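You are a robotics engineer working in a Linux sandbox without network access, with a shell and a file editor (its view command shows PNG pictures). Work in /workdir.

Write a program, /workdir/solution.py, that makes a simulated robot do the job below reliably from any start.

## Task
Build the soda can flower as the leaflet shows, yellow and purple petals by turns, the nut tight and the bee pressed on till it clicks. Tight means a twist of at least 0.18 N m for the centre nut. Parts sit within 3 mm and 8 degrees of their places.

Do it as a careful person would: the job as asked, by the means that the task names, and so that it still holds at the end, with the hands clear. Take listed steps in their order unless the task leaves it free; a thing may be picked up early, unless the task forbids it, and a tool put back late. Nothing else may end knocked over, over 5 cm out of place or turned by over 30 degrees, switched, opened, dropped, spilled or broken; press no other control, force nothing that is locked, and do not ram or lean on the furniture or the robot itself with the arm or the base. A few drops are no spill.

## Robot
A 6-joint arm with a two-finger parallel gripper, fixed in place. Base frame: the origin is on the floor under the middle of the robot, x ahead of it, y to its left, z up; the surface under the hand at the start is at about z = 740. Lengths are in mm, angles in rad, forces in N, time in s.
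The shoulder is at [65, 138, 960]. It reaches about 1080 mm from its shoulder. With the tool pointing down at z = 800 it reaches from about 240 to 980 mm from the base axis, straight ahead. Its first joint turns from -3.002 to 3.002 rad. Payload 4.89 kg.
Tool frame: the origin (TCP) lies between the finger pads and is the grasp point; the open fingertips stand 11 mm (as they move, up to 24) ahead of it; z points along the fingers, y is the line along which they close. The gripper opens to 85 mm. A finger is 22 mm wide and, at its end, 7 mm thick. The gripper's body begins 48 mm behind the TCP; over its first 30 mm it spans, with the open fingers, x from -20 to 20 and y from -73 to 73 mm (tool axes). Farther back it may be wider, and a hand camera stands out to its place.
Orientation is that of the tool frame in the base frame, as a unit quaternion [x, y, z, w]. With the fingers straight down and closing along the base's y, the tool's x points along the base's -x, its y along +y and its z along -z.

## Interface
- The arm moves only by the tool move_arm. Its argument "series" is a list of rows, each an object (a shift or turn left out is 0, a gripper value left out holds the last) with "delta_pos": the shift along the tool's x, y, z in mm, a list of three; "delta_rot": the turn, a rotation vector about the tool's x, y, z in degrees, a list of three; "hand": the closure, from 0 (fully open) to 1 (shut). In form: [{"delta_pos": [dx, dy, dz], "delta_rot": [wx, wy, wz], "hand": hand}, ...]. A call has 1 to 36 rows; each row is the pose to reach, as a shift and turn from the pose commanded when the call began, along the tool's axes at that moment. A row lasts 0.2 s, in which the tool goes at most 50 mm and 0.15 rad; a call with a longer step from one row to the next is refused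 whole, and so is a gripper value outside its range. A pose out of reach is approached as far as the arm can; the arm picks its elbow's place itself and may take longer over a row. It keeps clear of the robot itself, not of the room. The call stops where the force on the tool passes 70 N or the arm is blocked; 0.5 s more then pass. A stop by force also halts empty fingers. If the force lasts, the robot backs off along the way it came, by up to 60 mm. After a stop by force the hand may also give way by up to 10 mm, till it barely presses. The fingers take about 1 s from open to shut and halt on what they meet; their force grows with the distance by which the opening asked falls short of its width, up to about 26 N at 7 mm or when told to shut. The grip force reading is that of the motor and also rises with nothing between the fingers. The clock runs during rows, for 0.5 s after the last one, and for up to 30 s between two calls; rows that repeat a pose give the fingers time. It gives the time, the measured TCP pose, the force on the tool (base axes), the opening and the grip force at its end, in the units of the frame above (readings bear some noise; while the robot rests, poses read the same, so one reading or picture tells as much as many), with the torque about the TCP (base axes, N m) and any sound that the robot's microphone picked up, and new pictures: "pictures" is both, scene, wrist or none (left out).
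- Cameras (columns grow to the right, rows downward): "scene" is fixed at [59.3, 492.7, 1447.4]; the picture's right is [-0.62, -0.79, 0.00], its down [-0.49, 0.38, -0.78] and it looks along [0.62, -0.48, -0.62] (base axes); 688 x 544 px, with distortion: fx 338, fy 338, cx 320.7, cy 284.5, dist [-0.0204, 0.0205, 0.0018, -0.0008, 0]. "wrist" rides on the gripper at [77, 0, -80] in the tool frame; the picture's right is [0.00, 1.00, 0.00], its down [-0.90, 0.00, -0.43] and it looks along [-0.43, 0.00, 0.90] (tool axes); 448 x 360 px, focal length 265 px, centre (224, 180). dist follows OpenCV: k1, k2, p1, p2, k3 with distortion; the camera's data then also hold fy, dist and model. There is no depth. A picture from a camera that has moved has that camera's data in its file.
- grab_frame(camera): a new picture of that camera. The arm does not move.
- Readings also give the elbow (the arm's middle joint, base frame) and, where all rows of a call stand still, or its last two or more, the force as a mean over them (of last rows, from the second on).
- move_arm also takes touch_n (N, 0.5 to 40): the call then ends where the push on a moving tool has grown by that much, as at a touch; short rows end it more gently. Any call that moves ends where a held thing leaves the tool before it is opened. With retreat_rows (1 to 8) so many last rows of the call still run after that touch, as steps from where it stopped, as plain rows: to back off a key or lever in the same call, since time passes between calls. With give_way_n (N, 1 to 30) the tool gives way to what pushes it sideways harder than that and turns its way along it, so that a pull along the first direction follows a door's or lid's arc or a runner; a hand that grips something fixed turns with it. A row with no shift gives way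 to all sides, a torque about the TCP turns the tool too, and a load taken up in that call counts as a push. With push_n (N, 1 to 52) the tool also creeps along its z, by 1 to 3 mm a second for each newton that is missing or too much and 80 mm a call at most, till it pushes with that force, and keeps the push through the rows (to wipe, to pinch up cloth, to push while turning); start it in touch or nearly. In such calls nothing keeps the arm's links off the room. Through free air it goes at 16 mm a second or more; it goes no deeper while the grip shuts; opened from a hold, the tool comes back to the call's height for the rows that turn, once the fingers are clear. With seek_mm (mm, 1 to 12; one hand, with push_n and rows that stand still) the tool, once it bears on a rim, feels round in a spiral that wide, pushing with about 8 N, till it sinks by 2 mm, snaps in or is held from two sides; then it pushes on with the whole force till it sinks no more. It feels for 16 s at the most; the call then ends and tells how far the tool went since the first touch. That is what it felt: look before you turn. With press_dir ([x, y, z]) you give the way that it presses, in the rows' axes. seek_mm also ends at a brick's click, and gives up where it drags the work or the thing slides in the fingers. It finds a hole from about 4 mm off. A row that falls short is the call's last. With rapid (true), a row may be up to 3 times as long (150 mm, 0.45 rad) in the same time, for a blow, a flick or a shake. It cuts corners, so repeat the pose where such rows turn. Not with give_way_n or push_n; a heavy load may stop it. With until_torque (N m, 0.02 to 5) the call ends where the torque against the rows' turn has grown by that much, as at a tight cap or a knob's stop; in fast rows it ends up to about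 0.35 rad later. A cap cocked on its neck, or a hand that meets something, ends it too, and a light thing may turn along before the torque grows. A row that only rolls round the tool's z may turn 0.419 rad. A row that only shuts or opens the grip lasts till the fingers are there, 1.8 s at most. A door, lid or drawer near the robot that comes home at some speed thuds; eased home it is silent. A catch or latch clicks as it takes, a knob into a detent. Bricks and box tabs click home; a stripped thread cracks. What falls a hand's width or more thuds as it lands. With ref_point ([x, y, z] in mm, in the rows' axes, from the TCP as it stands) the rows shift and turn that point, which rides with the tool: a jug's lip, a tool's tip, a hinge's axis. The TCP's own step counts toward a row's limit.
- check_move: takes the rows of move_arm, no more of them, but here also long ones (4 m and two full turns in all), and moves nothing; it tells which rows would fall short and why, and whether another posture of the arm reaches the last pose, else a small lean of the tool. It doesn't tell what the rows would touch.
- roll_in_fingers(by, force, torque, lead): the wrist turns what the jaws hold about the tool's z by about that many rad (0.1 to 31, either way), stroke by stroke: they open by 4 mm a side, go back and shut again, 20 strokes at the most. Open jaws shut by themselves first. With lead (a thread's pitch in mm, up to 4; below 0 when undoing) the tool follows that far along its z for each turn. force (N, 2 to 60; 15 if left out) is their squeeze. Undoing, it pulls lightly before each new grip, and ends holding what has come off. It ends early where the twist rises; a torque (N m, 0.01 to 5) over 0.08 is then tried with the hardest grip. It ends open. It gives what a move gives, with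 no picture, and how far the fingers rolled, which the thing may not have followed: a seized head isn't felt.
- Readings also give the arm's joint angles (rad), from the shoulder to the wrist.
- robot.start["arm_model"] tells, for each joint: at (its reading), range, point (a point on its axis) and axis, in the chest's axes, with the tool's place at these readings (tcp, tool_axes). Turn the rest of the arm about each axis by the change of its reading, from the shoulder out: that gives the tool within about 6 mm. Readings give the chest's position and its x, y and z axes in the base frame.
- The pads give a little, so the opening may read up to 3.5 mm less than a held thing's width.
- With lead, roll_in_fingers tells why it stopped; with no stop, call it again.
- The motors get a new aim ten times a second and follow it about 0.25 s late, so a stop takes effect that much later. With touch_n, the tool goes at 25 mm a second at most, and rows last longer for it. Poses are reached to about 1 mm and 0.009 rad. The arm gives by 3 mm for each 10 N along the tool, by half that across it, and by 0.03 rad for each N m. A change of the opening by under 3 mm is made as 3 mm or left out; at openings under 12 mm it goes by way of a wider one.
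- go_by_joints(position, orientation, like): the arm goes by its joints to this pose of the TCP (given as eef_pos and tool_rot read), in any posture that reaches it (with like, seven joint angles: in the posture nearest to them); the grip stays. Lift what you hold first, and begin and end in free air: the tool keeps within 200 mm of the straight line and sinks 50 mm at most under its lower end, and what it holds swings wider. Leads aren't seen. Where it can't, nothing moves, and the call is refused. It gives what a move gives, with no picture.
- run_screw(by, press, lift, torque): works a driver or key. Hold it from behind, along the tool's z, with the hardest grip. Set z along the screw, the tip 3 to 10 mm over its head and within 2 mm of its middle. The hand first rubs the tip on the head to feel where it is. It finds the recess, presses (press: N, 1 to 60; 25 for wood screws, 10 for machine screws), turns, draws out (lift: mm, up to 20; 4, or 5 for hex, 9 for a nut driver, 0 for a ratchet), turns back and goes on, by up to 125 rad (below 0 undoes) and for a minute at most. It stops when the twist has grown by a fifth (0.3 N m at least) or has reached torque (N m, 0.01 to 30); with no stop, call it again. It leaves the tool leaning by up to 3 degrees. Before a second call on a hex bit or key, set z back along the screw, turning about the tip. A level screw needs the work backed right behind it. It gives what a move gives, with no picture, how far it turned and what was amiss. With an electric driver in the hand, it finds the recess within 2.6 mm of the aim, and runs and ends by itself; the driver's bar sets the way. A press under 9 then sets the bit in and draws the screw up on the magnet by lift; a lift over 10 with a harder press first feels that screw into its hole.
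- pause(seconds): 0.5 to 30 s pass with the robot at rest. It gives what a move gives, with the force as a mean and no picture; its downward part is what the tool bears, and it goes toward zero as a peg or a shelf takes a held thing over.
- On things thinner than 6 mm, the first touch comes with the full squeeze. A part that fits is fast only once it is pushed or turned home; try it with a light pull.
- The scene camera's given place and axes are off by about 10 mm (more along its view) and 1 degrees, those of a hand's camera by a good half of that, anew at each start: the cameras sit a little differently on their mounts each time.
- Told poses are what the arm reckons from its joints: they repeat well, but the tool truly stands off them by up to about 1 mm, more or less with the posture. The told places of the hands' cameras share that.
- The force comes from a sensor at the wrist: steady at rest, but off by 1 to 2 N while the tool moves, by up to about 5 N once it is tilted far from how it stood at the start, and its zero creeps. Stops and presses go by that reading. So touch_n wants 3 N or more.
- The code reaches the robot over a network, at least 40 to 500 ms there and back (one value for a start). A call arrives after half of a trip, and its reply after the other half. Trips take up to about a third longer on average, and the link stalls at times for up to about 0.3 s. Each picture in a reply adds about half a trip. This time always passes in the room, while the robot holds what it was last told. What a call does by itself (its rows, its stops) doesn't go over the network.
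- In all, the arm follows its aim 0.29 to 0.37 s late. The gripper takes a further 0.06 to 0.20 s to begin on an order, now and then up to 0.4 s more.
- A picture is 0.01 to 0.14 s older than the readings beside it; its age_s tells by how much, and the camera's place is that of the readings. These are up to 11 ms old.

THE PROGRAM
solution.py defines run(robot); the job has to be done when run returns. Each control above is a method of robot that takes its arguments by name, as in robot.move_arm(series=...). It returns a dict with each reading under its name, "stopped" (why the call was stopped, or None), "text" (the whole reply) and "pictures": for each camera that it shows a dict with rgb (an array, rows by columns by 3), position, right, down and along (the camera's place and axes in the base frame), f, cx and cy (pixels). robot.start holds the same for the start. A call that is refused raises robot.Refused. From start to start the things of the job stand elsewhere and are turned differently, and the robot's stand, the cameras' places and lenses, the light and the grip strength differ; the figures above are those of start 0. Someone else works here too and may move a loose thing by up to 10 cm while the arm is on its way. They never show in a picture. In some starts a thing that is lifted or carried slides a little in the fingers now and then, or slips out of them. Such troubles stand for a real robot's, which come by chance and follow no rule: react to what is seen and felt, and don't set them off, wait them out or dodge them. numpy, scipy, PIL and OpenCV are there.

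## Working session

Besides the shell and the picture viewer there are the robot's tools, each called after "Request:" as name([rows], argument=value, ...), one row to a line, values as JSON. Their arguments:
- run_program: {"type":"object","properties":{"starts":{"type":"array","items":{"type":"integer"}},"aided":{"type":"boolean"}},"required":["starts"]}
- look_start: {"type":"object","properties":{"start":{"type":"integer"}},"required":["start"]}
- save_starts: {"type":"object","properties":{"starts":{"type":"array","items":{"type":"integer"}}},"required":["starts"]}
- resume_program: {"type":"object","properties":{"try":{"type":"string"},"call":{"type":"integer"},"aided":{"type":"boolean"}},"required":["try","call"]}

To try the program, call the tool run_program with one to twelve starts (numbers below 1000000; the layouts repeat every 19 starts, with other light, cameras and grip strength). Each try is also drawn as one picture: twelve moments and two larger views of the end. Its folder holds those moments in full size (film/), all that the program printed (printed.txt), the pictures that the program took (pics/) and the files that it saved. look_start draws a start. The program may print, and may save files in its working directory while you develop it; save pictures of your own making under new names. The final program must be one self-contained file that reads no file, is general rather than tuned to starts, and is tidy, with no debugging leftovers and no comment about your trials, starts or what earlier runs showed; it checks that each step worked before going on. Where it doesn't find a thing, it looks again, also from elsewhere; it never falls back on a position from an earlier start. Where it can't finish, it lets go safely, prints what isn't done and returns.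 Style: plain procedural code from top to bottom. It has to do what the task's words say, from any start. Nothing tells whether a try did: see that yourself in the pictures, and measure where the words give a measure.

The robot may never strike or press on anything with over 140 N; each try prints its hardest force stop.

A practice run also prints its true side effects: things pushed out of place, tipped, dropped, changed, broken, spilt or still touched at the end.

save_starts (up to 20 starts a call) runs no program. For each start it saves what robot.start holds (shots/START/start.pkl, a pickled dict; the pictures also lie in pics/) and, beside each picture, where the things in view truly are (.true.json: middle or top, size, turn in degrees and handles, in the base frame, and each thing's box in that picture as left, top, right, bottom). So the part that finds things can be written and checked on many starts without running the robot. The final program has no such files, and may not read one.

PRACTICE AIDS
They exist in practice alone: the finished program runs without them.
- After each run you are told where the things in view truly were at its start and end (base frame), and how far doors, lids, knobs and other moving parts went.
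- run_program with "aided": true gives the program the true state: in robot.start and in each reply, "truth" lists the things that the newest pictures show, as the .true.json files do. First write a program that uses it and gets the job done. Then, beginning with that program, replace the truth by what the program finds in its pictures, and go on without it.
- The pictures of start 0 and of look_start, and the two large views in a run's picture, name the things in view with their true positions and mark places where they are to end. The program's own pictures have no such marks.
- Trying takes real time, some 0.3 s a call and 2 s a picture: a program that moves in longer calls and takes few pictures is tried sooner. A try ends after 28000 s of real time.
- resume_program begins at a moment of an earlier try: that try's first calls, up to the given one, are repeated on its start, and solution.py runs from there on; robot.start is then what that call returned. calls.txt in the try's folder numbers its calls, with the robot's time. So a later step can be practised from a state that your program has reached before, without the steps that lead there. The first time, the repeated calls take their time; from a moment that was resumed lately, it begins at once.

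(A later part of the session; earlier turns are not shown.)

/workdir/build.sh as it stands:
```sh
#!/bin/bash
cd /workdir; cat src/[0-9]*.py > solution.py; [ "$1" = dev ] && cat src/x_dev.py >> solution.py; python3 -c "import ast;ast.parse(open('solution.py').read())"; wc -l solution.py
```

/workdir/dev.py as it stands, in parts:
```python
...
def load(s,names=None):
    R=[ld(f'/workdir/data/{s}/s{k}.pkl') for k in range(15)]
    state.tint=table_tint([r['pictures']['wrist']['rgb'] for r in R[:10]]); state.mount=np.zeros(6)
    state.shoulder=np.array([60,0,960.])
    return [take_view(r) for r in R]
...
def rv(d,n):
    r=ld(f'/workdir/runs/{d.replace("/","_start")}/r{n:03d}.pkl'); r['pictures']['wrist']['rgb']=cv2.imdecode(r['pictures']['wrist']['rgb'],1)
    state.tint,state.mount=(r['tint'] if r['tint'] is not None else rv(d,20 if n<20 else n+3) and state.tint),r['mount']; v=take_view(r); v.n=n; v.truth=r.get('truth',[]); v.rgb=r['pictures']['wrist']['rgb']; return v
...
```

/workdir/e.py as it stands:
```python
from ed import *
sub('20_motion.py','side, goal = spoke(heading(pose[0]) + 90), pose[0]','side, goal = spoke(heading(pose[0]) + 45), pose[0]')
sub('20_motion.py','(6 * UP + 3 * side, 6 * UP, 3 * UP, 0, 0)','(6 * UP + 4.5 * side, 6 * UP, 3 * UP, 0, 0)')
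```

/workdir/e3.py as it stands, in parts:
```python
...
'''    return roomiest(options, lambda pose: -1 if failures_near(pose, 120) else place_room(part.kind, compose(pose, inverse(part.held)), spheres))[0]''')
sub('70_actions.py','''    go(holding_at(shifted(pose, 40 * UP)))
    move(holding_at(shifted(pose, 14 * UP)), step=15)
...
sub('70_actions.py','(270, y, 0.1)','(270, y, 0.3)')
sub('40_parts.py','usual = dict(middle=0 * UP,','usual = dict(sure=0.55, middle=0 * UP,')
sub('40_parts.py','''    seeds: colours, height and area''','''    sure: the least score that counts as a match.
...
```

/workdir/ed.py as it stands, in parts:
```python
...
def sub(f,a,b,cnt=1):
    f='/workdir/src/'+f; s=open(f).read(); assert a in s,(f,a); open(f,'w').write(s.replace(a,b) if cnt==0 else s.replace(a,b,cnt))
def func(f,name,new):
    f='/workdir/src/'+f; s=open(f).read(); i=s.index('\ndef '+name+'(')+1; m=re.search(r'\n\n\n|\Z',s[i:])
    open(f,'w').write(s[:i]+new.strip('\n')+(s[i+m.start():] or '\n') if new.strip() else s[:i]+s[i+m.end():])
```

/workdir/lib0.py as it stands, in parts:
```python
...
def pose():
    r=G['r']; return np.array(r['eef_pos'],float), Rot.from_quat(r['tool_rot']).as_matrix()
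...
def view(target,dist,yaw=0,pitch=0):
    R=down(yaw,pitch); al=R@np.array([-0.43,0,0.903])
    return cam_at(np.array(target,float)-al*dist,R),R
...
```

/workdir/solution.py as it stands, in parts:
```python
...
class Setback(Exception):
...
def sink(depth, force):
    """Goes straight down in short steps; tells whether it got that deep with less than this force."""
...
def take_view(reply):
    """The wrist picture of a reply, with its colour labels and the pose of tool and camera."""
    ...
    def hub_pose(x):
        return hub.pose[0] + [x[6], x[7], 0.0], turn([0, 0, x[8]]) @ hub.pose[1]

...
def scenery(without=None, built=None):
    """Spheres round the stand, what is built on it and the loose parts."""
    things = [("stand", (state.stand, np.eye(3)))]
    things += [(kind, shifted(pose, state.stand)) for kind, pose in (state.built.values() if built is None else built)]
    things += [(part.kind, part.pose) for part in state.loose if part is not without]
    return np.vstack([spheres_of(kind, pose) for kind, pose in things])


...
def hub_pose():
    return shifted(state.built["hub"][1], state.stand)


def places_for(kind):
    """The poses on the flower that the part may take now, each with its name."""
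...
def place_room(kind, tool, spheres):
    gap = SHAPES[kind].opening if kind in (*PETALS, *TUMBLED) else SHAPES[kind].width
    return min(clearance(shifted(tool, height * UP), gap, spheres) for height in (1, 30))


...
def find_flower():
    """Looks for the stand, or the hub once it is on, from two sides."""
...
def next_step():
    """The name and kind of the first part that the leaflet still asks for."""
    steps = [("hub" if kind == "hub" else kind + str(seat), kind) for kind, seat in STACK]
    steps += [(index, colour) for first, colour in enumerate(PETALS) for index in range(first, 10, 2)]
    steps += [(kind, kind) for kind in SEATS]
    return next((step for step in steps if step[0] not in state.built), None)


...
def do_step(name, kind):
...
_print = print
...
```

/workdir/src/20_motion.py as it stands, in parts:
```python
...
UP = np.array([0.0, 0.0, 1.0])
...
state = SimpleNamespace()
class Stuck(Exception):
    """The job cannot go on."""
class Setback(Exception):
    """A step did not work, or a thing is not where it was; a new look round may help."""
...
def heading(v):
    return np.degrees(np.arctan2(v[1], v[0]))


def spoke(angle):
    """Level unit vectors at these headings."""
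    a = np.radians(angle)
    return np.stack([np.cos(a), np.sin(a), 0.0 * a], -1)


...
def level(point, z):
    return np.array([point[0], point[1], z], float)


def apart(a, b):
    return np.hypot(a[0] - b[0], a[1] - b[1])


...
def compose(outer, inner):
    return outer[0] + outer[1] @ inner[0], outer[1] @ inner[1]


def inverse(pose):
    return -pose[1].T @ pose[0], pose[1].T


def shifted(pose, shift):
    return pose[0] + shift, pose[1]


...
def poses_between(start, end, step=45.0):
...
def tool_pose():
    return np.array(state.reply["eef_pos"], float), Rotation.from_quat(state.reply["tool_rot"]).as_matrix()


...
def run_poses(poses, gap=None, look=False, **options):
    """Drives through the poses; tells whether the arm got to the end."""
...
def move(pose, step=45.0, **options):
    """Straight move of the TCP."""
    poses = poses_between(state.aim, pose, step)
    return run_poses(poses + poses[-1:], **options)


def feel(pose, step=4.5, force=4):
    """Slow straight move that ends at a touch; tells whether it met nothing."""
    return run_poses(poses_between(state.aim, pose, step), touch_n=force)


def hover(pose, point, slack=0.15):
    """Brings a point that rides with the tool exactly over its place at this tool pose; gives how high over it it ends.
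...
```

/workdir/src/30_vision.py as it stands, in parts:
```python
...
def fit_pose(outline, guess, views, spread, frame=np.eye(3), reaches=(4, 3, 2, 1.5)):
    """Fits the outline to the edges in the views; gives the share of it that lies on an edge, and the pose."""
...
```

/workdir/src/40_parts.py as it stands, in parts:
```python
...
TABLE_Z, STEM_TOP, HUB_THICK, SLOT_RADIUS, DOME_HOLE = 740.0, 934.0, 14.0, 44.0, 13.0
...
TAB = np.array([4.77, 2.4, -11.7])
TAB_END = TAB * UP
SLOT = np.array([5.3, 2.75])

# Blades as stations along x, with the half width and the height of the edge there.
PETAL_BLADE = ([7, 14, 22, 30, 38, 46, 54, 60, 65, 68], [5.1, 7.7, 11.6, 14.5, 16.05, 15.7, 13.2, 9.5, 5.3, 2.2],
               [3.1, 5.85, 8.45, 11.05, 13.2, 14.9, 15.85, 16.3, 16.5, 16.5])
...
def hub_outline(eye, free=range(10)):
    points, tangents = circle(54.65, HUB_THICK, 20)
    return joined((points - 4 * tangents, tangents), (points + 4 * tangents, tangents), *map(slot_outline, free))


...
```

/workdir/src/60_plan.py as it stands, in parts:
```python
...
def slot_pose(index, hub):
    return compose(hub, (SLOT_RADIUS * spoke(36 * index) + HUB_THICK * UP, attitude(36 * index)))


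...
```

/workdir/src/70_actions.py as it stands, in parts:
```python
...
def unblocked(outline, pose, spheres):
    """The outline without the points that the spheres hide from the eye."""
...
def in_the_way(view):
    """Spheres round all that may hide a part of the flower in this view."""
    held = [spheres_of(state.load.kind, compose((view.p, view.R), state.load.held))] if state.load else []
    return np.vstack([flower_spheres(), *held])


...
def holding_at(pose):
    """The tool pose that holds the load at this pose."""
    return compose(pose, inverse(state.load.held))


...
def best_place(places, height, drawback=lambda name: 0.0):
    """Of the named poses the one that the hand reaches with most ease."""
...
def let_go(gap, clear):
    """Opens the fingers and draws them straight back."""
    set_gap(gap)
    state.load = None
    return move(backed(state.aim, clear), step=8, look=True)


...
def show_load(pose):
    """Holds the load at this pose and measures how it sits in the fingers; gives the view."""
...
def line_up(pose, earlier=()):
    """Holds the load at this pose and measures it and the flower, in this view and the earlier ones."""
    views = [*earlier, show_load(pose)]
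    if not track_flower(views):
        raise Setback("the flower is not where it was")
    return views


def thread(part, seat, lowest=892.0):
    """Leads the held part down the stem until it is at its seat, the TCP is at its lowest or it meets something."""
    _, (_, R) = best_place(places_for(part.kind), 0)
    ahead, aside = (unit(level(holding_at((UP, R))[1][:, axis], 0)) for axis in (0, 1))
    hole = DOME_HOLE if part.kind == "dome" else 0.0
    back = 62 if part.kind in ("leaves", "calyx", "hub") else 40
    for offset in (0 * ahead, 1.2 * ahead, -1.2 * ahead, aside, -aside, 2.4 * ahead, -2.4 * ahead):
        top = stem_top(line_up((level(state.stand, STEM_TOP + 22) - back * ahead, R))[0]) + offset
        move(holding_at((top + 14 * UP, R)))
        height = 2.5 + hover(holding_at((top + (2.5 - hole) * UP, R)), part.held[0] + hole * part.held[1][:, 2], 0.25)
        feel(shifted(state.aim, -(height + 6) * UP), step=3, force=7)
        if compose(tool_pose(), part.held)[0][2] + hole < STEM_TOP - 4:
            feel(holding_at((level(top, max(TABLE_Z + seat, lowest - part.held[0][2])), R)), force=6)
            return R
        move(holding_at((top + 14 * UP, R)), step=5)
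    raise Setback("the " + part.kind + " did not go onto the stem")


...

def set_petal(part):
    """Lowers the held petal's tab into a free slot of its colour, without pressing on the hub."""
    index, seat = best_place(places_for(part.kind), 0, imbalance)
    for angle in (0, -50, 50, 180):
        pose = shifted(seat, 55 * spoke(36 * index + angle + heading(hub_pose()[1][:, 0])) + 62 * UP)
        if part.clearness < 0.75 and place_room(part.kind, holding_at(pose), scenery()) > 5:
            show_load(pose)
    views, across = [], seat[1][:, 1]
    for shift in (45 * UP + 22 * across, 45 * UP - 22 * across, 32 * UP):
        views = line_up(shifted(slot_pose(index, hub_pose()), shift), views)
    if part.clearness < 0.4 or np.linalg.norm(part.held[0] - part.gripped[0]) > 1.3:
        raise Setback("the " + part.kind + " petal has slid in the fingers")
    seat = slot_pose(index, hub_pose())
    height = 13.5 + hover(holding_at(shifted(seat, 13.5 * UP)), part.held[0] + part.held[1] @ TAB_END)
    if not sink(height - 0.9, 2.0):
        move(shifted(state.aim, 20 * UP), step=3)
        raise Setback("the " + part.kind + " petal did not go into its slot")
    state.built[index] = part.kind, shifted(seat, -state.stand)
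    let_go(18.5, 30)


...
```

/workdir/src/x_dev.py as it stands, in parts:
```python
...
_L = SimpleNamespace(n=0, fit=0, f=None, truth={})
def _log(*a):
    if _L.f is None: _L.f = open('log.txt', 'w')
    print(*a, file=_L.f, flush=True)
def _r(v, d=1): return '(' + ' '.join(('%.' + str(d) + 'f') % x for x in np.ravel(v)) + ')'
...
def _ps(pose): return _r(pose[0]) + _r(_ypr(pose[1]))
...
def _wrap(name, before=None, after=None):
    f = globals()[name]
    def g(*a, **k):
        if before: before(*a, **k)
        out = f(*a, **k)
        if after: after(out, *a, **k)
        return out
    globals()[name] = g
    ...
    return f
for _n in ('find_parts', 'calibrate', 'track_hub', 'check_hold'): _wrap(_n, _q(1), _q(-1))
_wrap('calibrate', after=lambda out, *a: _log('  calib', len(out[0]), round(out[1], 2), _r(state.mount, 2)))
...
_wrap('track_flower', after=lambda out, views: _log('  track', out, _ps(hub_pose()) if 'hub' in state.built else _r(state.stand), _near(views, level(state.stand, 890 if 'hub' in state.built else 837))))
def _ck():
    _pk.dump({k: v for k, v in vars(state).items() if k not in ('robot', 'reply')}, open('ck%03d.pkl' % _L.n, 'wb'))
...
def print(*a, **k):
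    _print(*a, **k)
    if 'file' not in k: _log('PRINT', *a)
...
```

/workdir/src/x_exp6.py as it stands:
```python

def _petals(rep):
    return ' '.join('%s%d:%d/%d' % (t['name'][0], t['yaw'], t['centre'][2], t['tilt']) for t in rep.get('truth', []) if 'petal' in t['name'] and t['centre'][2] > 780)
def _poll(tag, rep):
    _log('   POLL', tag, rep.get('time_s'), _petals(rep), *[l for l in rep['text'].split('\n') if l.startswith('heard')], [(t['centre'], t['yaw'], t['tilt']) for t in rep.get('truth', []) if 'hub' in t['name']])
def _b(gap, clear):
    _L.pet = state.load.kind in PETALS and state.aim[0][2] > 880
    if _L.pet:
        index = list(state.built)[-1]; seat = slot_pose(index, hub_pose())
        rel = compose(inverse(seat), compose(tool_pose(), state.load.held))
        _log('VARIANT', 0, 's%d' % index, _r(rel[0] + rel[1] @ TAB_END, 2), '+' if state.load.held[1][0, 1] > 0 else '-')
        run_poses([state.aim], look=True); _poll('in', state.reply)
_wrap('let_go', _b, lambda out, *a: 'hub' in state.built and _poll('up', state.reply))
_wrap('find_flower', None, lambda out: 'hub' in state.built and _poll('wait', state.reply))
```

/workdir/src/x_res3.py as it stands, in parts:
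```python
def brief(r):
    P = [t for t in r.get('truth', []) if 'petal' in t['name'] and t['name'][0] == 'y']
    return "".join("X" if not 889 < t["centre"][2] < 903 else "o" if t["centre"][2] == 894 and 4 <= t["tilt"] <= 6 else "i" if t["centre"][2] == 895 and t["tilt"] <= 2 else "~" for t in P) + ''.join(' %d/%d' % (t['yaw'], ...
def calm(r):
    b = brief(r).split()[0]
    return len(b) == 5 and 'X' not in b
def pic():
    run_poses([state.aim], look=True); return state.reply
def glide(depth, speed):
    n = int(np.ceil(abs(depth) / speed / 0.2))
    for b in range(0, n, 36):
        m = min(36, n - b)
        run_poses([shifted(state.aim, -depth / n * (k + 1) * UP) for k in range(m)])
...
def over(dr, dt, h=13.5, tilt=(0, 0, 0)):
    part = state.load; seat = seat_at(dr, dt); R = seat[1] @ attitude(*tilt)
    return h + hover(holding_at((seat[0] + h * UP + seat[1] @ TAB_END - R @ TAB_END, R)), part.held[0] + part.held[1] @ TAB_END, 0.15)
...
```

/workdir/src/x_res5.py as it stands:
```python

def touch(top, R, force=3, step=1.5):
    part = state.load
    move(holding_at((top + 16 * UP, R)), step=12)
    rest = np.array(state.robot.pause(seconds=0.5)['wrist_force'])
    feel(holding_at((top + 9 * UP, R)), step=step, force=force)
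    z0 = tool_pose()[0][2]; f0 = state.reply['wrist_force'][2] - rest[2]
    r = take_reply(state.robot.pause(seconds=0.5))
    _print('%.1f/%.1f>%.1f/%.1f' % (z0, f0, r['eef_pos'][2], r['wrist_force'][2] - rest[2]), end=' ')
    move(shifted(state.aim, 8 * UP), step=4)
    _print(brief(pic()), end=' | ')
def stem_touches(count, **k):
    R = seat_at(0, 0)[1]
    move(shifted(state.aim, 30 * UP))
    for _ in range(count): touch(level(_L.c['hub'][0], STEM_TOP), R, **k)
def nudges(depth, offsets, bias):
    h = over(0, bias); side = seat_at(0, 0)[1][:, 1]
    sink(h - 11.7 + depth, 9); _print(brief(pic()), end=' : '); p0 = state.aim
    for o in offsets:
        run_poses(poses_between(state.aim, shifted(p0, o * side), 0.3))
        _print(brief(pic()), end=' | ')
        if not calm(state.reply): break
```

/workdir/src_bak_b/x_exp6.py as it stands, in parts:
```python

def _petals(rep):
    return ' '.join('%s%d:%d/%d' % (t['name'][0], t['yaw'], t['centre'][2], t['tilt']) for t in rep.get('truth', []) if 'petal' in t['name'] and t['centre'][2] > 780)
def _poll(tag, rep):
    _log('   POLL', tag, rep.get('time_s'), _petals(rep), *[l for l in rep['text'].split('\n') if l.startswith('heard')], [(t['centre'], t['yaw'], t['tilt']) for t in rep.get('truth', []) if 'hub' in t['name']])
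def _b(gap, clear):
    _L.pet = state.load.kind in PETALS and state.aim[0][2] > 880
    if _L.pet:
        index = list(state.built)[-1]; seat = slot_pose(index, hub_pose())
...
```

```bash
cd /workdir && cat > t61.py <<'E'
from dev import *
for d in sorted(glob.glob('runs/038_start*')):
    try: cyc=pickle.load(open(d+'/cyc.pkl','rb'))
    except Exception: continue
    S=d.split('start')[1]
    for k,c in enumerate(cyc):
        V={n:rv('038/'+S,c[n]) for n in 'ABC'}
        P={n:[(int(t['yaw']),int(t['centre'][2]),int(t['tilt'])) for t in V[n].truth if 'yellow' in t['name'] and 885<t['centre'][2]<900] for n in V}
        if len(P['A'])<4: continue
        state.built=c['built']; state.stand=c['stand']; state.load=SimpleNamespace(kind='purple',held=c['held'])
        hub=c['hub']; free=[i for i in range(10) if i not in c['built']]; F={}
        for n in 'AC':
            sp=in_the_way(V[n]); sp=sp[sp[:,2]>hub[0][2]+9]
            o=unblocked(lambda e:hub_outline(e,free),hub,sp)
            F[n]=fit_pose(o,hub,[V[n]],[2,2,0.01,0.01,0.01,3],reaches=(4,3,2,1.5))
        seat=slot_pose(c['index'],F['A'][1])
        dl=(slot_pose(c['index'],F['C'][1])[0]-seat[0])@seat[1]
        tip={n:(lambda rel:rel[0]+rel[1]@TAB_END)(compose(inverse(seat),compose((V[n].p,V[n].R),c['held']))) for n in 'ABC'}
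        f=lambda n:''.join('%d'%min(t,9) for y,z,t in P[n])
        print('%2s %2d'%(S,k),'cmd %4.1f %5.2f'%(c['dr'],c['dt']),'m',c['mode'],'tip r,t %5.2f %5.2f'%tuple(tip['A'][:2]),'moved %5.2f %5.2f'%tuple(dl[:2]),f('A'),f('C'),'LOST' if len(P['C'])<len(P['A']) else '')
E
python3 t61.py
```

```text
 0  0 cmd  0.0 -0.90 m 1 tip r,t -0.04 -0.93 moved  0.13 -0.25 55141 55141 
 0  1 cmd  0.0 -0.90 m 0 tip r,t -0.01 -0.74 moved  0.06  0.17 55141 55141 
 0  2 cmd  0.0  0.00 m 1 tip r,t -0.41 -0.48 moved  0.00 -0.03 55141 55141 
 0  3 cmd  0.0  0.90 m 1 tip r,t  0.26  0.56 moved  0.22  0.54 55141 25559 
 0  4 cmd -0.9  0.00 m 1 tip r,t -1.10 -0.63 moved -0.19 -0.44 25559 25619 
 0  5 cmd  0.0 -0.55 m 0 tip r,t -0.35 -0.54 moved  0.13 -0.76 25619 25619 
 0  6 cmd  0.0  0.55 m 0 tip r,t  0.05  0.28 moved  0.01  0.38 25619 25519 
 0  7 cmd  0.0 -0.90 m 1 tip r,t  0.12 -1.29 moved  0.16 -0.75 25519 25519 
 0  8 cmd  0.0  0.00 m 0 tip r,t  0.09 -0.37 moved  0.02  0.23 25519 25519 
 0  9 cmd  0.9  0.00 m 0 tip r,t  1.04 -0.16 moved -1.14  0.06 25519 15519 
 0 10 cmd -0.9  0.00 m 1 tip r,t -1.23  0.16 moved -1.25 -0.57 15519 2515 LOST
 0 11 cmd  0.9  0.00 m 1 tip r,t  0.84 -0.08 moved  0.25  0.28 2515 2515 
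 0 12 cmd  0.0  0.55 m 1 tip r,t -0.02  0.44 moved -0.06  0.77 2515 2515 
 0 13 cmd  0.0  0.00 m 1 tip r,t  0.12  0.01 moved  0.30  0.29 2515 2515 
 0 14 cmd  0.0  0.00 m 1 tip r,t -0.28 -0.08 moved -0.77  0.11 2515 5555 
 0 15 cmd  0.9  0.00 m 1 tip r,t  0.50  0.26 moved  0.10  0.36 5555 5555 
 0 16 cmd  0.0  0.55 m 0 tip r,t -0.08  0.42 moved -0.37  0.56 5555 1556 
 0 17 cmd  0.0  0.00 m 1 tip r,t -0.08  0.08 moved -0.05  0.06 1556 1556 
 0 18 cmd  0.0  0.55 m 0 tip r,t  0.10  0.68 moved -0.17  1.24 1556 5554 
 0 19 cmd  0.0  0.90 m 0 tip r,t  0.25  1.23 moved -0.07  1.41 5554 2565 
 0 20 cmd  0.0  0.55 m 0 tip r,t  0.16  0.86 moved  0.09  1.72 2565 2555 
 0 21 cmd  0.9  0.00 m 1 tip r,t  1.03  0.28 moved -0.41  0.38 2555 2525 
12  0 cmd  0.0 -0.55 m 0 tip r,t -0.15 -0.11 moved -0.52 -0.63 51111 515 LOST
13  0 cmd  0.9  0.00 m 1 tip r,t  0.87  0.05 moved  0.16  0.05 11111 11111 
13  1 cmd  0.0 -0.55 m 1 tip r,t -0.51 -0.49 moved -0.64  1.15 11111 59 LOST
24  0 cmd  0.0  0.90 m 1 tip r,t -0.30  0.89 moved -0.40  1.24 11155 4252 LOST
29  0 cmd -0.9  0.00 m 0 tip r,t -0.82 -0.05 moved -1.59 -0.13 12115 556 LOST
29  2 cmd  0.9  0.00 m 0 tip r,t  0.80 -0.42 moved -0.25 -0.54 5973 555 LOST
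29  3 cmd  0.0 -0.55 m 0 tip r,t  0.29 -1.66 moved  0.35 -1.43 5933 525 LOST
29  5 cmd  0.0  0.00 m 1 tip r,t -0.28  0.05 moved  0.17 -0.22 4924 5934 
29 13 cmd  0.0  0.00 m 1 tip r,t -0.39  0.02 moved -1.11 -0.66 4982 555 LOST
31  0 cmd  0.0 -0.90 m 0 tip r,t -0.28 -0.85 moved -0.55 -0.62 11151 554 LOST
 4  0 cmd  0.0  0.55 m 0 tip r,t -0.27  0.57 moved -0.83  0.95 11151 5555 LOST
 4  1 cmd  0.0  0.00 m 0 tip r,t -0.40  0.32 moved -0.13 -0.25 5555 5555 
 4  2 cmd  0.0  0.90 m 1 tip r,t  0.12  0.96 moved -0.91  0.89 5555 555 LOST
44  0 cmd -0.9  0.00 m 1 tip r,t -1.19  0.21 moved -0.80  0.28 54655 59 LOST
53  0 cmd  0.0  0.00 m 1 tip r,t -0.04  0.19 moved -0.18  0.07 51111 51111 
53  1 cmd -0.9  0.00 m 0 tip r,t -1.02  0.18 moved -1.06 -0.37 51111 51111 
53  2 cmd  0.0 -0.55 m 1 tip r,t -0.16 -0.79 moved -0.58 -0.70 51111 56 LOST
```

```bash
cd /workdir && cat >> src/x_res5.py <<'E'
def tries(offsets, depth=10.5):
    for dr, dt in offsets:
        h = over(dr, dt)
        sink(h - 11.7 + depth, 9)
        B = pic()
        glide(11.7 - depth - h, 10)
        C = pic()
        _print('%.1f,%.1f' % (dr, dt), brief(B), brief(C) if brief(C) != brief(B) else '', end=' | ')
        if not calm(C): break
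E
./build.sh dev; cat src/x_res3.py src/x_res5.py >> solution.py
cat > queue.txt <<'E'
tries([(0.35, t) for t in (0.5, -1, 0.5, -1, 0.6, -1.1, 0.6, -1.1, 0.7, -1.2, 0.7, -1.2)])
tries([(r, -0.3) for r in (0.3, 0.6, 0.9, 1.2, 1.2, 0.3, 0, -0.3, -0.3, -0.6, -0.6)])
E
```

```text
1702 solution.py
```

Request:
resume_program(try="038_start4", call=329, aided=true)

```text
start 4: the program ran to its end; ended at 757 s after 35 calls; force stops 0; side effects: flower purple3 is still touched; picture: runs/057_start4/film.png
truly, at the start (base frame, mm): stem stand middle [693.0, -144.0, 837.0], turned 83.0 degrees; bamboo spacer middle [532.0, -134.0, 748.0], turned -162.0 degrees; collar with leaves middle [301.0, -270.0, 747.0], turned 49.0 degrees; bamboo spacer middle [524.0, -38.0, 748.0], turned 160.0 degrees; collar with leaves middle [642.0, -391.0, 747.0], turned 92.0 degrees; bamboo spacer middle [485.0, -20.0, 748.0], turned 130.0 degrees; five-pointed calyx middle [779.0, -450.0, 748.0], turned -16.0 degrees; slotted hub middle [536.0, -324.0, 753.0], turned 83.0 degrees; can bottom dome middle [538.0, -476.0, 748.0], turned -124.0 degrees; yellow petal middle [572.0, 230.0, 761.0], turned -2.0 degrees; yellow petal middle [571.0, 188.0, 761.0], turned -2.0 degrees; yellow petal middle [569.0, 146.0, 761.0], turned -2.0 degrees; yellow petal middle [463.0, 79.0, 743.0], turned -109.0 degrees; yellow petal middle [567.0, 62.0, 761.0], turned -2.0 degrees; purple petal middle [761.0, 248.0, 743.0], turned 4.0 degrees; purple petal middle [679.0, 197.0, 761.0], turned 0.0 degrees
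truly, at the end (base frame, mm): stem stand middle [693.0, -144.0, 837.0], turned 83.0 degrees; bamboo spacer middle [692.0, -144.0, 800.0], turned -127.0 degrees; collar with leaves middle [692.0, -144.0, 842.0], turned 174.0 degrees; bamboo spacer middle [692.0, -144.0, 828.0], turned 162.0 degrees; collar with leaves middle [693.0, -144.0, 814.0], turned 174.0 degrees; five-pointed calyx middle [696.0, -144.0, 871.0], turned -6.0 degrees; slotted hub middle [692.0, -144.0, 892.0], turned 100.0 degrees; can bottom dome middle [538.0, -476.0, 748.0], turned -124.0 degrees; yellow petal middle [679.0, -69.0, 894.0], turned 100.0 degrees; yellow petal middle [769.0, -158.0, 754.0], turned -85.0 degrees; yellow petal middle [588.0, 158.0, 754.0], turned 142.0 degrees; yellow petal middle [659.0, -213.0, 895.0], turned -116.0 degrees; yellow petal middle [758.0, -108.0, 895.0], turned 28.0 degrees; purple petal middle [761.0, 248.0, 743.0], turned 4.0 degrees; purple petal middle [679.0, 197.0, 761.0], turned 0.0 degrees; purple petal middle [679.0, 155.0, 761.0], turned 0.0 degrees
tries([(0.35, t) for t in (0.5, -1, 0.5, -1, 0.6, -1.1, 0.6, -1.1, 0.7, -1.2, 0.7, -1.2)])
0.3,0.5 iiioi 103/0  | 0.3,-1.0 oXX~i 100/0  | calls 35 time 756.7
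```

Request:
resume_program(try="038_start4", call=329, aided=true)

```text
start 4: the program ran to its end; ended at 859 s after 100 calls; force stops 0; side effects: flower purple3 is still touched; picture: runs/058_start4/film.png
truly, at the start (base frame, mm): stem stand middle [693.0, -144.0, 837.0], turned 83.0 degrees; bamboo spacer middle [532.0, -134.0, 748.0], turned -162.0 degrees; collar with leaves middle [301.0, -270.0, 747.0], turned 49.0 degrees; bamboo spacer middle [524.0, -38.0, 748.0], turned 160.0 degrees; collar with leaves middle [642.0, -391.0, 747.0], turned 92.0 degrees; bamboo spacer middle [485.0, -20.0, 748.0], turned 130.0 degrees; five-pointed calyx middle [779.0, -450.0, 748.0], turned -16.0 degrees; slotted hub middle [536.0, -324.0, 753.0], turned 83.0 degrees; can bottom dome middle [538.0, -476.0, 748.0], turned -124.0 degrees; yellow petal middle [572.0, 230.0, 761.0], turned -2.0 degrees; yellow petal middle [571.0, 188.0, 761.0], turned -2.0 degrees; yellow petal middle [569.0, 146.0, 761.0], turned -2.0 degrees; yellow petal middle [463.0, 79.0, 743.0], turned -109.0 degrees; yellow petal middle [567.0, 62.0, 761.0], turned -2.0 degrees; purple petal middle [761.0, 248.0, 743.0], turned 4.0 degrees; purple petal middle [679.0, 197.0, 761.0], turned 0.0 degrees
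truly, at the end (base frame, mm): stem stand middle [693.0, -144.0, 837.0], turned 83.0 degrees; bamboo spacer middle [692.0, -144.0, 800.0], turned -127.0 degrees; collar with leaves middle [692.0, -144.0, 842.0], turned 174.0 degrees; bamboo spacer middle [692.0, -144.0, 828.0], turned 161.0 degrees; collar with leaves middle [693.0, -144.0, 814.0], turned 174.0 degrees; slotted hub middle [693.0, -144.0, 892.0], turned 101.0 degrees; can bottom dome middle [538.0, -476.0, 748.0], turned -124.0 degrees; yellow petal middle [682.0, -88.0, 925.0], turned 101.0 degrees; yellow petal middle [747.0, -196.0, 895.0], turned -44.0 degrees; yellow petal middle [617.0, -135.0, 894.0], turned 174.0 degrees; yellow petal middle [661.0, -213.0, 895.0], turned -115.0 degrees; yellow petal middle [724.0, -167.0, 907.0], turned -82.0 degrees; purple petal middle [761.0, 248.0, 743.0], turned 4.0 degrees; purple petal middle [679.0, 197.0, 761.0], turned 0.0 degrees; purple petal middle [679.0, 155.0, 761.0], turned 0.0 degrees; purple petal middle [707.0, -218.0, 909.0], turned -78.0 degrees
tries([(r, -0.3) for r in (0.3, 0.6, 0.9, 1.2, 1.2, 0.3, 0, -0.3, -0.3, -0.6, -0.6)])
0.3,-0.3 iiioi 102/0  | 0.6,-0.3 iiioi 102/0  | 0.9,-0.3 iiioi 102/0  | 1.2,-0.3 ~iioi 102/0 iiioi 102/0 | 1.2,-0.3 iiioi 102/0  | 0.3,-0.3 iiioi 102/0  | 0.0,-0.3 Xio~X 101/0  | calls 100 time 858.7
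```

```bash
cd /workdir
cp -r src src_bak_c; cat ed.py; python3 - <<'E'
import sys; sys.path.insert(0,'/workdir')
from ed import *
func('20_motion','hover','''def hover(pose, miss, look=False):
    """Comes to rest at the tool pose; miss gives the error that is left, and its ratio to what is allowed.

    The joints stick, so the tool comes down the same way again and again until it stands true.
    """
    side = spoke(heading(pose[0]) + 45)
    move(shifted(pose, 6 * UP), step=12)
    correction = -6 * UP
    for attempt in range(16):
        run_poses([shifted(state.aim, correction + shift) for shift in (6 * UP + 4.5 * side, 6 * UP, 3 * UP, 0, 0, 0)], look=look)
        error, ratio = miss()
        if ratio < 1 + attempt / 12:
            break
        correction = -0.65 * error
    return error
''')
E
```

```text
import re
def sub(f,a,b,cnt=1):
    f='/workdir/src/'+f; s=open(f).read(); assert a in s,(f,a); open(f,'w').write(s.replace(a,b) if cnt==0 else s.replace(a,b,cnt))
def func(f,name,new):
    f='/workdir/src/'+f; s=open(f).read(); i=s.index('\ndef '+name+'(')+1; m=re.search(r'\n\n\n|\Z',s[i:])
    open(f,'w').write(s[:i]+new.strip('\n')+(s[i+m.start():] or '\n') if new.strip() else s[:i]+s[i+m.end():])Traceback (most recent call last):
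  File "<stdin>", line 3, in <module>
  File "/workdir/ed.py", line 5, in func
    f='/workdir/src/'+f; s=open(f).read(); i=s.index('\ndef '+name+'(')+1; m=re.search(r'\n\n\n|\Z',s[i:])
                           ~~~~^^^
FileNotFoundError: [Errno 2] No such file or directory: '/workdir/src/20_motion'
```

```bash
cd /workdir && python3 - <<'E'
import sys; sys.path.insert(0,'/workdir')
from ed import *
func('20_motion.py','hover','''def hover(pose, miss, look=False):
    """Comes to rest at the tool pose; miss gives the error that is left, and its ratio to what is allowed.

    The joints stick, so the tool comes down the same way again and again until it stands true.
    """
    side = spoke(heading(pose[0]) + 45)
    move(shifted(pose, 6 * UP), step=12)
    correction = -6 * UP
    for attempt in range(16):
        run_poses([shifted(state.aim, correction + shift) for shift in (6 * UP + 4.5 * side, 6 * UP, 3 * UP, 0, 0, 0)], look=look)
        error, ratio = miss()
        if ratio < 1 + attempt / 12:
            break
        correction = -0.65 * error
    return error
''')
sub('70_actions.py','''        height = 2.5 + hover(holding_at((top + (2.5 - hole) * UP, R)), part.held[0] + hole * part.held[1][:, 2], 0.25)
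''','''        height = 2.5 + hover(holding_at((top + (2.5 - hole) * UP, R)), lambda: hole_miss(hole, top + 2.5 * UP))[2]
''')
sub('70_actions.py','''def thread(part''','''def hole_miss(hole, goal):
    """How far the held part's hole, at this height in it, is off the goal."""
    error = compose(compose(tool_pose(), state.load.held), (hole * UP, np.eye(3)))[0] - goal
    return error, np.hypot(error[0], error[1]) / 0.25


def thread(part''')
func('70_actions.py','set_petal','''def touch_stem(R):
    """Sets the held petal's tab on the stem's end; gives the TCP's height there."""
    top = level(hub_pose()[0], STEM_TOP)
    move(holding_at((top + 20 * UP, R)), step=20)
    if feel(holding_at((top + 8 * UP, R)), step=3):
        raise Setback("the stem is not where it was")
    heights = []
    for _ in range(2):
        run_poses([shifted(state.aim, -0.8 * UP)] * 2)
        heights.append(tool_pose()[0][2])
    move(shifted(state.aim, 8 * UP), step=4)
    return np.mean(heights)


def tab_offset(view, index, touched):
    """Where the view shows the held tab's end, in the axes of its slot.

    One view does not tell how far off the tab is; the height at which it touched the stem does.
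    """
    p, R = guess = hub_pose()
    free, spheres = [slot for slot in range(10) if slot not in state.built], in_the_way(view)
    outline = unblocked(lambda eye: hub_outline(eye, free), guess, spheres[spheres[:, 2] > p[2] + 9])
    share, hub = fit_pose(outline, guess, [view], [2, 2, 0.3, 0.05, 0.05, 3])
    if share < 0.3:
        raise Setback("the flower is not where it was")
    mouth, axes = slot_pose(index, hub)
    sight = compose(compose((view.p, view.R), state.load.held), (TAB_END, np.eye(3)))[0] - view.eye
    height = mouth[2] + view.p[2] - touched + STEM_OVER_HUB
    return (view.eye + sight * (height - view.eye[2]) / sight[2] - mouth) @ axes


def tab_miss(index, touched):
    """How far the held tab's end is off its place just over the slot."""
    error = tab_offset(take_view(state.reply), index, touched) - TAB_AIM
    return slot_pose(index, hub_pose())[1] @ error, max(abs(error) / (0.2, 0.1, 0.5))


def set_petal(part):
    """Lowers the held petal's tab into a free slot of its colour without touching the hub, which would shake out the others."""
    index, seat = best_place(places_for(part.kind), 0, imbalance)
    for angle in (0, -50, 50, 180):
        pose = shifted(seat, 55 * spoke(36 * index + angle + heading(hub_pose()[1][:, 0])) + 62 * UP)
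        if part.clearness < 0.75 and place_room(part.kind, holding_at(pose), scenery()) > 5:
            show_load(pose)
    views, across = [], seat[1][:, 1]
    for shift in (45 * UP + 22 * across, 45 * UP - 22 * across, 62 * UP):
        views = line_up(shifted(slot_pose(index, hub_pose()), shift), views)
    if part.clearness < 0.4 or np.linalg.norm(part.held[0] - part.gripped[0]) > 1.3:
        raise Setback("the " + part.kind + " petal has slid in the fingers")
    seat = slot_pose(index, hub_pose())
    touched = touch_stem(seat[1])
    p, R = holding_at(shifted(seat, seat[1] @ TAB_AIM))
    move((level(p, touched + 8), R), step=20)
    error = hover((level(p, touched - STEM_OVER_HUB + TAB_AIM[2]), R), lambda: tab_miss(index, touched), look=True)
    seat_petal(part, index, touched, error)


def seat_petal(part, index, touched, error):
    if not sink(TAB_AIM[2] + error[2] - TAB[2] - 0.9, 2.0):
        move(shifted(state.aim, 20 * UP), step=3)
        raise Setback("the " + part.kind + " petal did not go into its slot")
    state.built[index] = part.kind, shifted(slot_pose(index, hub_pose()), -state.stand)
    let_go(18.5, 30)
''')
sub('40_parts.py','SLOT = np.array([5.3, 2.75])\n','SLOT = np.array([5.3, 2.75])\nSTEM_OVER_HUB = 40.8\nTAB_AIM = np.array([0.4, 0.0, 1.3])\n')
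sub('x_dev.py',"'track_hub', 'check_hold'): _wrap","'track_hub', 'check_hold', 'tab_offset'): _wrap")
sub('x_dev.py',"def _ck():","_wrap('tab_offset', after=lambda out, *a: _log('  tab', _r(out, 2), '%.2f' % _L.last_fit[0], _ps(_L.last_fit[1])))\n_wrap('touch_stem', after=lambda out, *a: _log('  touched %.2f' % out, 'predicted %.2f' % (STEM_TOP - (state.aim[1] @ (state.load.held[0] + state.load.held[1] @ TAB_END))[2])))\ndef _ck():")
E
cat > src/x_exp9.py <<'E'

_L.rec, _L.loads = [], []
def _brief(r):
    P = [t for t in r.get('truth', []) if 'petal' in t['name'] and t['centre'][2] > 780 and not (r['finger_gap'] < 15 and apart(t['centre'], r['eef_pos']) < 36 and t['tilt'] < 3)]
    return "".join("X" if not 889 < t["centre"][2] < 903 else '%d' % min(9, t['tilt']) for t in P)
def _pic():
    run_poses([state.aim], look=True); return _L.n
_wrap('show_load', after=lambda out, pose: _L.loads.append(out.n))
_seat = seat_petal
def seat_petal(part, index, touched, error):
    rec = dict(index=index, kind=part.kind, touched=touched, held=part.held, gripped=part.gripped, clear=part.clearness, hub=hub_pose(), built=dict(state.built),
               stand=state.stand, loads=_L.loads[:], A=_L.n, T=[], R=[], rest=part.pose)
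    _L.loads.clear(); b = [_brief(state.reply)]
    axes = slot_pose(index, hub_pose())[1]
    sink(TAB_AIM[2] + error[2] + 3.5, 9); rec['B'] = _pic(); b.append(_brief(state.reply)); p0 = state.aim; res = []
    for key, axis, offsets in (('T', 1, (1.2, 2.2, 0, -1.2, 0.3)), ('R', 0, (0.9, 1.5, -0.8, -1.4))):
        for o in offsets:
            run_poses(poses_between(state.aim, shifted(p0, o * axes[:, axis]), 0.35) + [shifted(p0, o * axes[:, axis])], look=True); rec[key].append(_L.n)
            res.append(tab_offset(take_view(state.reply), index, touched)[axis])
        b.append(_brief(state.reply))
    move(p0, step=0.5); move(shifted(p0, 12 * UP), step=2)
    _L.rec.append(rec); _pk.dump(_L.rec, open('rec.pkl', 'wb'))
    aim = TAB_AIM.copy()
    TAB_AIM[:2] = np.clip([(max(res[5:]) + min(res[5:])) / 2, (max(res[:5]) + min(res[:5])) / 2], -0.9, 0.9)
    p, R = holding_at(shifted(slot_pose(index, hub_pose()), axes @ TAB_AIM))
    error = hover((level(p, touched - STEM_OVER_HUB + TAB_AIM[2]), R), lambda: tab_miss(index, touched), look=True)
    rec['A2'] = _L.n; b.append(_brief(state.reply)); c = TAB_AIM.copy(); TAB_AIM[:] = aim
    _seat(part, index, touched, error); b.append(_brief(state.reply))
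    _pk.dump(_L.rec, open('rec.pkl', 'wb'))
    _log('PROBE', index, part.kind, _r(c[:2], 2), _r(res, 2), *b)
_rec = recover
def recover():
    if sum(i in state.built for i in range(10)) > 0 and not (state.load and 'slid' in state.setbacks[-1][1]): state.load = None; raise Stuck('end of experiment')
    _rec()
E
./build.sh dev; cat src/x_exp9.py src/x_exp6.py >> solution.py; python3 -c "import ast;ast.parse(open('/workdir/solution.py').read())"; grep -n "seat_petal\|_wrap('let_go'" solution.py
```

```text
1756 solution.py
1540:    seat_petal(part, index, touched, error)
1543:def seat_petal(part, index, touched, error):
1765:_seat = seat_petal
1766:def seat_petal(part, index, touched, error):
1803:_wrap('let_go', _b, lambda out, *a: 'hub' in state.built and _poll('up', state.reply))
```

```bash
cd /workdir && ./build.sh dev; cat src/x_exp9.py src/x_exp6.py src/x_res3.py >> solution.py; cat > queue.txt <<'E'
part.clearness = 0.5; set_petal(part); find_flower(); do_step(*next_step())
E
```

```text
1756 solution.py
```

Request:
resume_program(try="038_start4", call=329, aided=true)

```text
start 4: the program ran to its end; ended at 927 s after 115 calls; force stops 0; side effects: none; picture: runs/059_start4/film.png
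truly, at the start (base frame, mm): stem stand middle [693.0, -144.0, 837.0], turned 83.0 degrees; bamboo spacer middle [532.0, -134.0, 748.0], turned -162.0 degrees; collar with leaves middle [301.0, -270.0, 747.0], turned 49.0 degrees; bamboo spacer middle [524.0, -38.0, 748.0], turned 160.0 degrees; collar with leaves middle [642.0, -391.0, 747.0], turned 92.0 degrees; bamboo spacer middle [485.0, -20.0, 748.0], turned 130.0 degrees; five-pointed calyx middle [779.0, -450.0, 748.0], turned -16.0 degrees; slotted hub middle [536.0, -324.0, 753.0], turned 83.0 degrees; can bottom dome middle [538.0, -476.0, 748.0], turned -124.0 degrees; yellow petal middle [572.0, 230.0, 761.0], turned -2.0 degrees; yellow petal middle [571.0, 188.0, 761.0], turned -2.0 degrees; yellow petal middle [569.0, 146.0, 761.0], turned -2.0 degrees; yellow petal middle [463.0, 79.0, 743.0], turned -109.0 degrees; yellow petal middle [567.0, 62.0, 761.0], turned -2.0 degrees; purple petal middle [761.0, 248.0, 743.0], turned 4.0 degrees; purple petal middle [679.0, 197.0, 761.0], turned 0.0 degrees
truly, at the end (base frame, mm): stem stand middle [693.0, -144.0, 837.0], turned 83.0 degrees; bamboo spacer middle [692.0, -144.0, 800.0], turned -127.0 degrees; collar with leaves middle [692.0, -144.0, 842.0], turned 174.0 degrees; bamboo spacer middle [692.0, -144.0, 828.0], turned 161.0 degrees; collar with leaves middle [693.0, -144.0, 814.0], turned 173.0 degrees; slotted hub middle [692.0, -144.0, 892.0], turned 102.0 degrees; can bottom dome middle [538.0, -476.0, 748.0], turned -124.0 degrees; yellow petal middle [676.0, -71.0, 895.0], turned 102.0 degrees; yellow petal middle [748.0, -194.0, 895.0], turned -42.0 degrees; yellow petal middle [617.0, -136.0, 895.0], turned 173.0 degrees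; yellow petal middle [662.0, -214.0, 894.0], turned -114.0 degrees; yellow petal middle [757.0, -106.0, 895.0], turned 31.0 degrees; purple petal middle [761.0, 248.0, 743.0], turned 4.0 degrees; purple petal middle [679.0, 197.0, 761.0], turned 0.0 degrees; purple petal middle [636.0, -94.0, 895.0], turned 138.0 degrees; purple petal middle [709.0, -218.0, 895.0], turned -78.0 degrees
part.clearness = 0.5; set_petal(part); find_flower(); do_step(*next_step())
calls 115 time 926.5
```

```bash
cd /workdir && grep -vE '^    #|fit' runs/059_start4/log.txt | cut -c1-200 | head -90
```

```text
 set_petal
  held after  (-0.2 0.4 32.1)(89.7 -0.6 -0.1) 0.89 0.89
  held after  (-0.2 0.4 32.1)(89.7 -0.6 -0.1) 0.87 0.89
  track True (691.6 -144.2 879.0)(30.1 0.0 0.0) truth slotted  (692.0 -144.0 892.0) yaw 102.0 tilt 0
  held after  (-0.2 0.4 32.1)(89.7 -0.6 -0.1) 0.83 0.89
  track True (691.7 -144.0 878.9)(29.1 0.0 0.0) truth slotted  (692.0 -144.0 892.0) yaw 102.0 tilt 0
  held after  (-0.2 0.4 32.1)(89.7 -0.6 -0.1) 0.61 0.89
  track True (691.7 -144.1 878.8)(29.7 0.0 0.0) truth slotted  (692.0 -144.0 892.0) yaw 102.0 tilt 0
  touched 977.60 predicted 977.84
  tab (0.07 -0.64 1.10) 0.92 (691.9 -144.2 878.8)(30.2 0.0 0.0)
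  tab (0.73 -0.35 0.90) 0.91 (691.8 -144.1 878.8)(30.2 0.0 0.0)
  tab (-0.19 -0.13 1.70) 0.92 (691.9 -144.0 878.9)(30.2 0.0 0.0)
  tab (0.77 -0.14 0.90) 0.94 (692.2 -144.2 878.8)(30.2 0.0 0.0)
  tab (-0.11 -0.01 1.20) 0.95 (691.8 -144.1 878.8)(30.3 0.0 0.0)
  tab (1.02 0.02 1.70) 0.92 (691.8 -143.8 878.8)(30.2 0.0 0.0)
  tab (-0.06 -0.07 1.00) 0.94 (692.1 -143.8 878.8)(30.3 0.0 0.0)
  tab (0.02 0.04 1.10) 0.94 (692.0 -143.9 878.8)(30.3 0.0 0.0)
  tab (0.69 -0.18 1.10) 0.94 (692.0 -143.9 878.8)(30.3 0.0 0.0)
  tab (0.51 0.35 1.10) 0.94 (692.0 -143.9 878.9)(30.2 0.0 0.0)
  tab (0.39 -0.14 1.70) 0.91 (691.9 -144.0 878.8)(30.2 0.0 0.0)
  tab (0.27 0.15 -3.90) 0.93 (692.6 -143.8 878.8)(30.4 0.0 0.0)
  tab (0.16 -0.14 -3.90) 0.89 (692.8 -143.9 878.7)(31.5 0.0 0.0)
  tab (0.28 -0.53 -3.60) 0.93 (691.9 -144.2 878.8)(30.7 0.0 0.0)
  tab (0.20 -0.57 -3.80) 0.90 (691.8 -144.1 878.8)(29.4 0.0 0.0)
  tab (0.13 0.02 -3.80) 0.91 (692.0 -143.9 878.7)(29.7 0.0 0.0)
  tab (0.64 0.21 -3.70) 0.93 (692.0 -144.3 878.8)(29.7 0.0 0.0)
  tab (0.67 0.24 -3.60) 0.91 (692.1 -144.3 878.9)(29.7 0.0 0.0)
  tab (0.01 0.08 -3.50) 0.97 (692.0 -144.0 878.8)(29.8 0.0 0.0)
  tab (-0.09 -0.02 -3.60) 0.92 (691.9 -143.2 878.7)(29.6 0.0 -0.0)
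  tab (0.01 -0.23 1.40) 0.92 (692.1 -144.3 878.8)(29.7 0.0 0.0)
  tab (0.13 -0.67 1.30) 0.91 (692.1 -144.2 878.8)(29.7 0.0 0.0)
  tab (0.18 0.06 1.50) 0.92 (692.1 -144.3 878.8)(29.8 0.0 0.0)
  tab (0.20 -0.18 1.30) 0.92 (692.0 -144.3 878.8)(29.7 0.0 0.0)
VARIANT 0 s7 (0.62 0.10 -10.51) +
   POLL in 799.2 y101:895/1 y-43:895/1 y172:895/1 y-114:894/5 y30:895/1 [([692.0, -145.0, 892.0], 102.0, 0)]
 let_go
   POLL up 802.7 y101:895/1 y-43:895/1 y172:895/1 y-114:894/5 y30:895/1 p-78:895/1 [([692.0, -145.0, 892.0], 102.0, 0)]
PROBE 7 purple (0.29 -0.21) (0.15 -0.14 -0.53 -0.57 0.02 0.64 0.67 0.01 -0.09) 11151 11151 11151 21142 11151 111511
 find_flower
  track True (691.7 -144.1 878.9)(29.6 0.0 0.0) truth slotted  (692.0 -145.0 892.0) yaw 102.0 tilt 0
  slots y.y.y.ypy.
   POLL wait 811.2 y101:895/1 y-43:895/1 y172:895/1 y-114:894/5 y30:895/1 p-78:895/1 [([692.0, -145.0, 892.0], 102.0, 0)]
STEP 1 purple #58
 pick purple (646.5 155.3 759.4)(-0.1 3.0 -0.7)
  recheck 0.96 truth purple p (679.0 155.0 761.0) yaw 0.0 tilt 3
  recheck 0.96 truth purple p (679.0 155.0 761.0) yaw 0.0 tilt 3
 set_petal
  held before (-0.5 0.0 32.4)(-90.0 -0.1 0.1)
  held after  (-0.8 -0.2 32.2)(-89.1 -0.4 0.5) 0.85 0.85
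  held after  (-0.8 -0.2 32.2)(-89.1 -0.4 0.5) 0.83 0.85
  track True (692.2 -145.0 878.8)(29.9 0.0 0.0) truth slotted  (692.0 -145.0 892.0) yaw 102.0 tilt 0
  held after  (-0.8 -0.2 32.2)(-89.1 -0.4 0.5) 0.83 0.85
  track True (692.1 -144.7 878.6)(29.2 0.0 0.0) truth slotted  (692.0 -145.0 892.0) yaw 102.0 tilt 0
  held after  (-0.8 -0.2 32.2)(-89.1 -0.4 0.5) 0.79 0.85
  track True (692.1 -144.7 878.6)(30.3 0.0 0.0) truth slotted  (692.0 -145.0 892.0) yaw 102.0 tilt 0
  touched 976.90 predicted 977.95
  tab (-0.11 0.27 1.00) 0.82 (692.3 -144.6 878.6)(29.6 -0.0 -0.0)
  tab (0.23 -0.35 1.20) 0.86 (692.3 -144.4 878.6)(29.6 -0.0 -0.0)
  tab (0.31 0.28 1.00) 0.87 (692.3 -144.5 878.6)(29.6 -0.0 -0.0)
  tab (0.26 0.02 1.40) 0.87 (692.3 -144.4 878.6)(29.6 -0.0 -0.0)
  tab (0.49 0.79 -3.40) 0.89 (692.0 -144.3 878.6)(29.8 -0.0 -0.0)
  tab (0.55 0.29 -3.10) 0.76 (692.2 -144.6 878.6)(31.9 -0.0 -0.0)
  tab (-0.01 -0.21 -3.30) 0.88 (691.9 -143.8 878.6)(30.2 -0.0 -0.0)
  tab (-0.19 -0.34 -3.10) 0.90 (692.6 -144.2 878.6)(29.7 0.0 -0.0)
  tab (0.10 0.28 -3.20) 0.85 (692.1 -144.2 878.6)(29.4 -0.0 -0.0)
  tab (0.61 0.52 -3.50) 0.79 (691.9 -143.7 878.6)(29.6 -0.0 -0.0)
  tab (0.62 0.50 -3.50) 0.79 (692.0 -143.6 878.6)(29.6 -0.0 -0.0)
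  tab (-0.08 -0.03 -3.40) 0.92 (692.3 -144.1 878.6)(29.7 0.0 0.0)
  tab (-0.17 0.33 -3.50) 0.83 (693.0 -144.6 878.5)(30.6 0.0 0.0)
  tab (-0.02 0.53 1.40) 0.83 (692.1 -144.1 878.7)(30.6 -0.0 -0.0)
  tab (0.49 0.09 1.10) 0.87 (692.3 -143.9 878.6)(30.5 -0.0 -0.0)
  tab (0.01 0.18 1.10) 0.87 (692.3 -143.9 878.6)(30.4 -0.0 -0.0)
VARIANT 0 s3 (0.36 -0.05 -11.41) -
   POLL in 914.6 y102:895/1 y-42:895/1 y173:895/1 y-114:894/5 y31:895/1 p137:897/1 [([692.0, -144.0, 892.0], 102.0, 0)]
 let_go
   POLL up 918.8 y102:895/1 y-42:895/1 y173:895/1 y-114:894/5 y31:895/1 p138:895/1 [([692.0, -144.0, 892.0], 102.0, 0)]
PROBE 3 purple (0.23 0.23) (0.79 0.29 -0.21 -0.34 0.28 0.61 0.62 -0.08 -0.17) 11151 11151 11151 12152 11151 111511
 find_flower
  track True (691.9 -143.6 878.8)(30.1 0.0 0.0) truth slotted  (692.0 -144.0 892.0) yaw 102.0 tilt 0
  slots y.ypy.ypy.
   POLL wait 926.5 y102:895/1 y-42:895/1 y173:895/1 y-114:894/5 y31:895/1 p138:895/1 p-78:895/1 [([692.0, -144.0, 892.0], 102.0, 0)]
```

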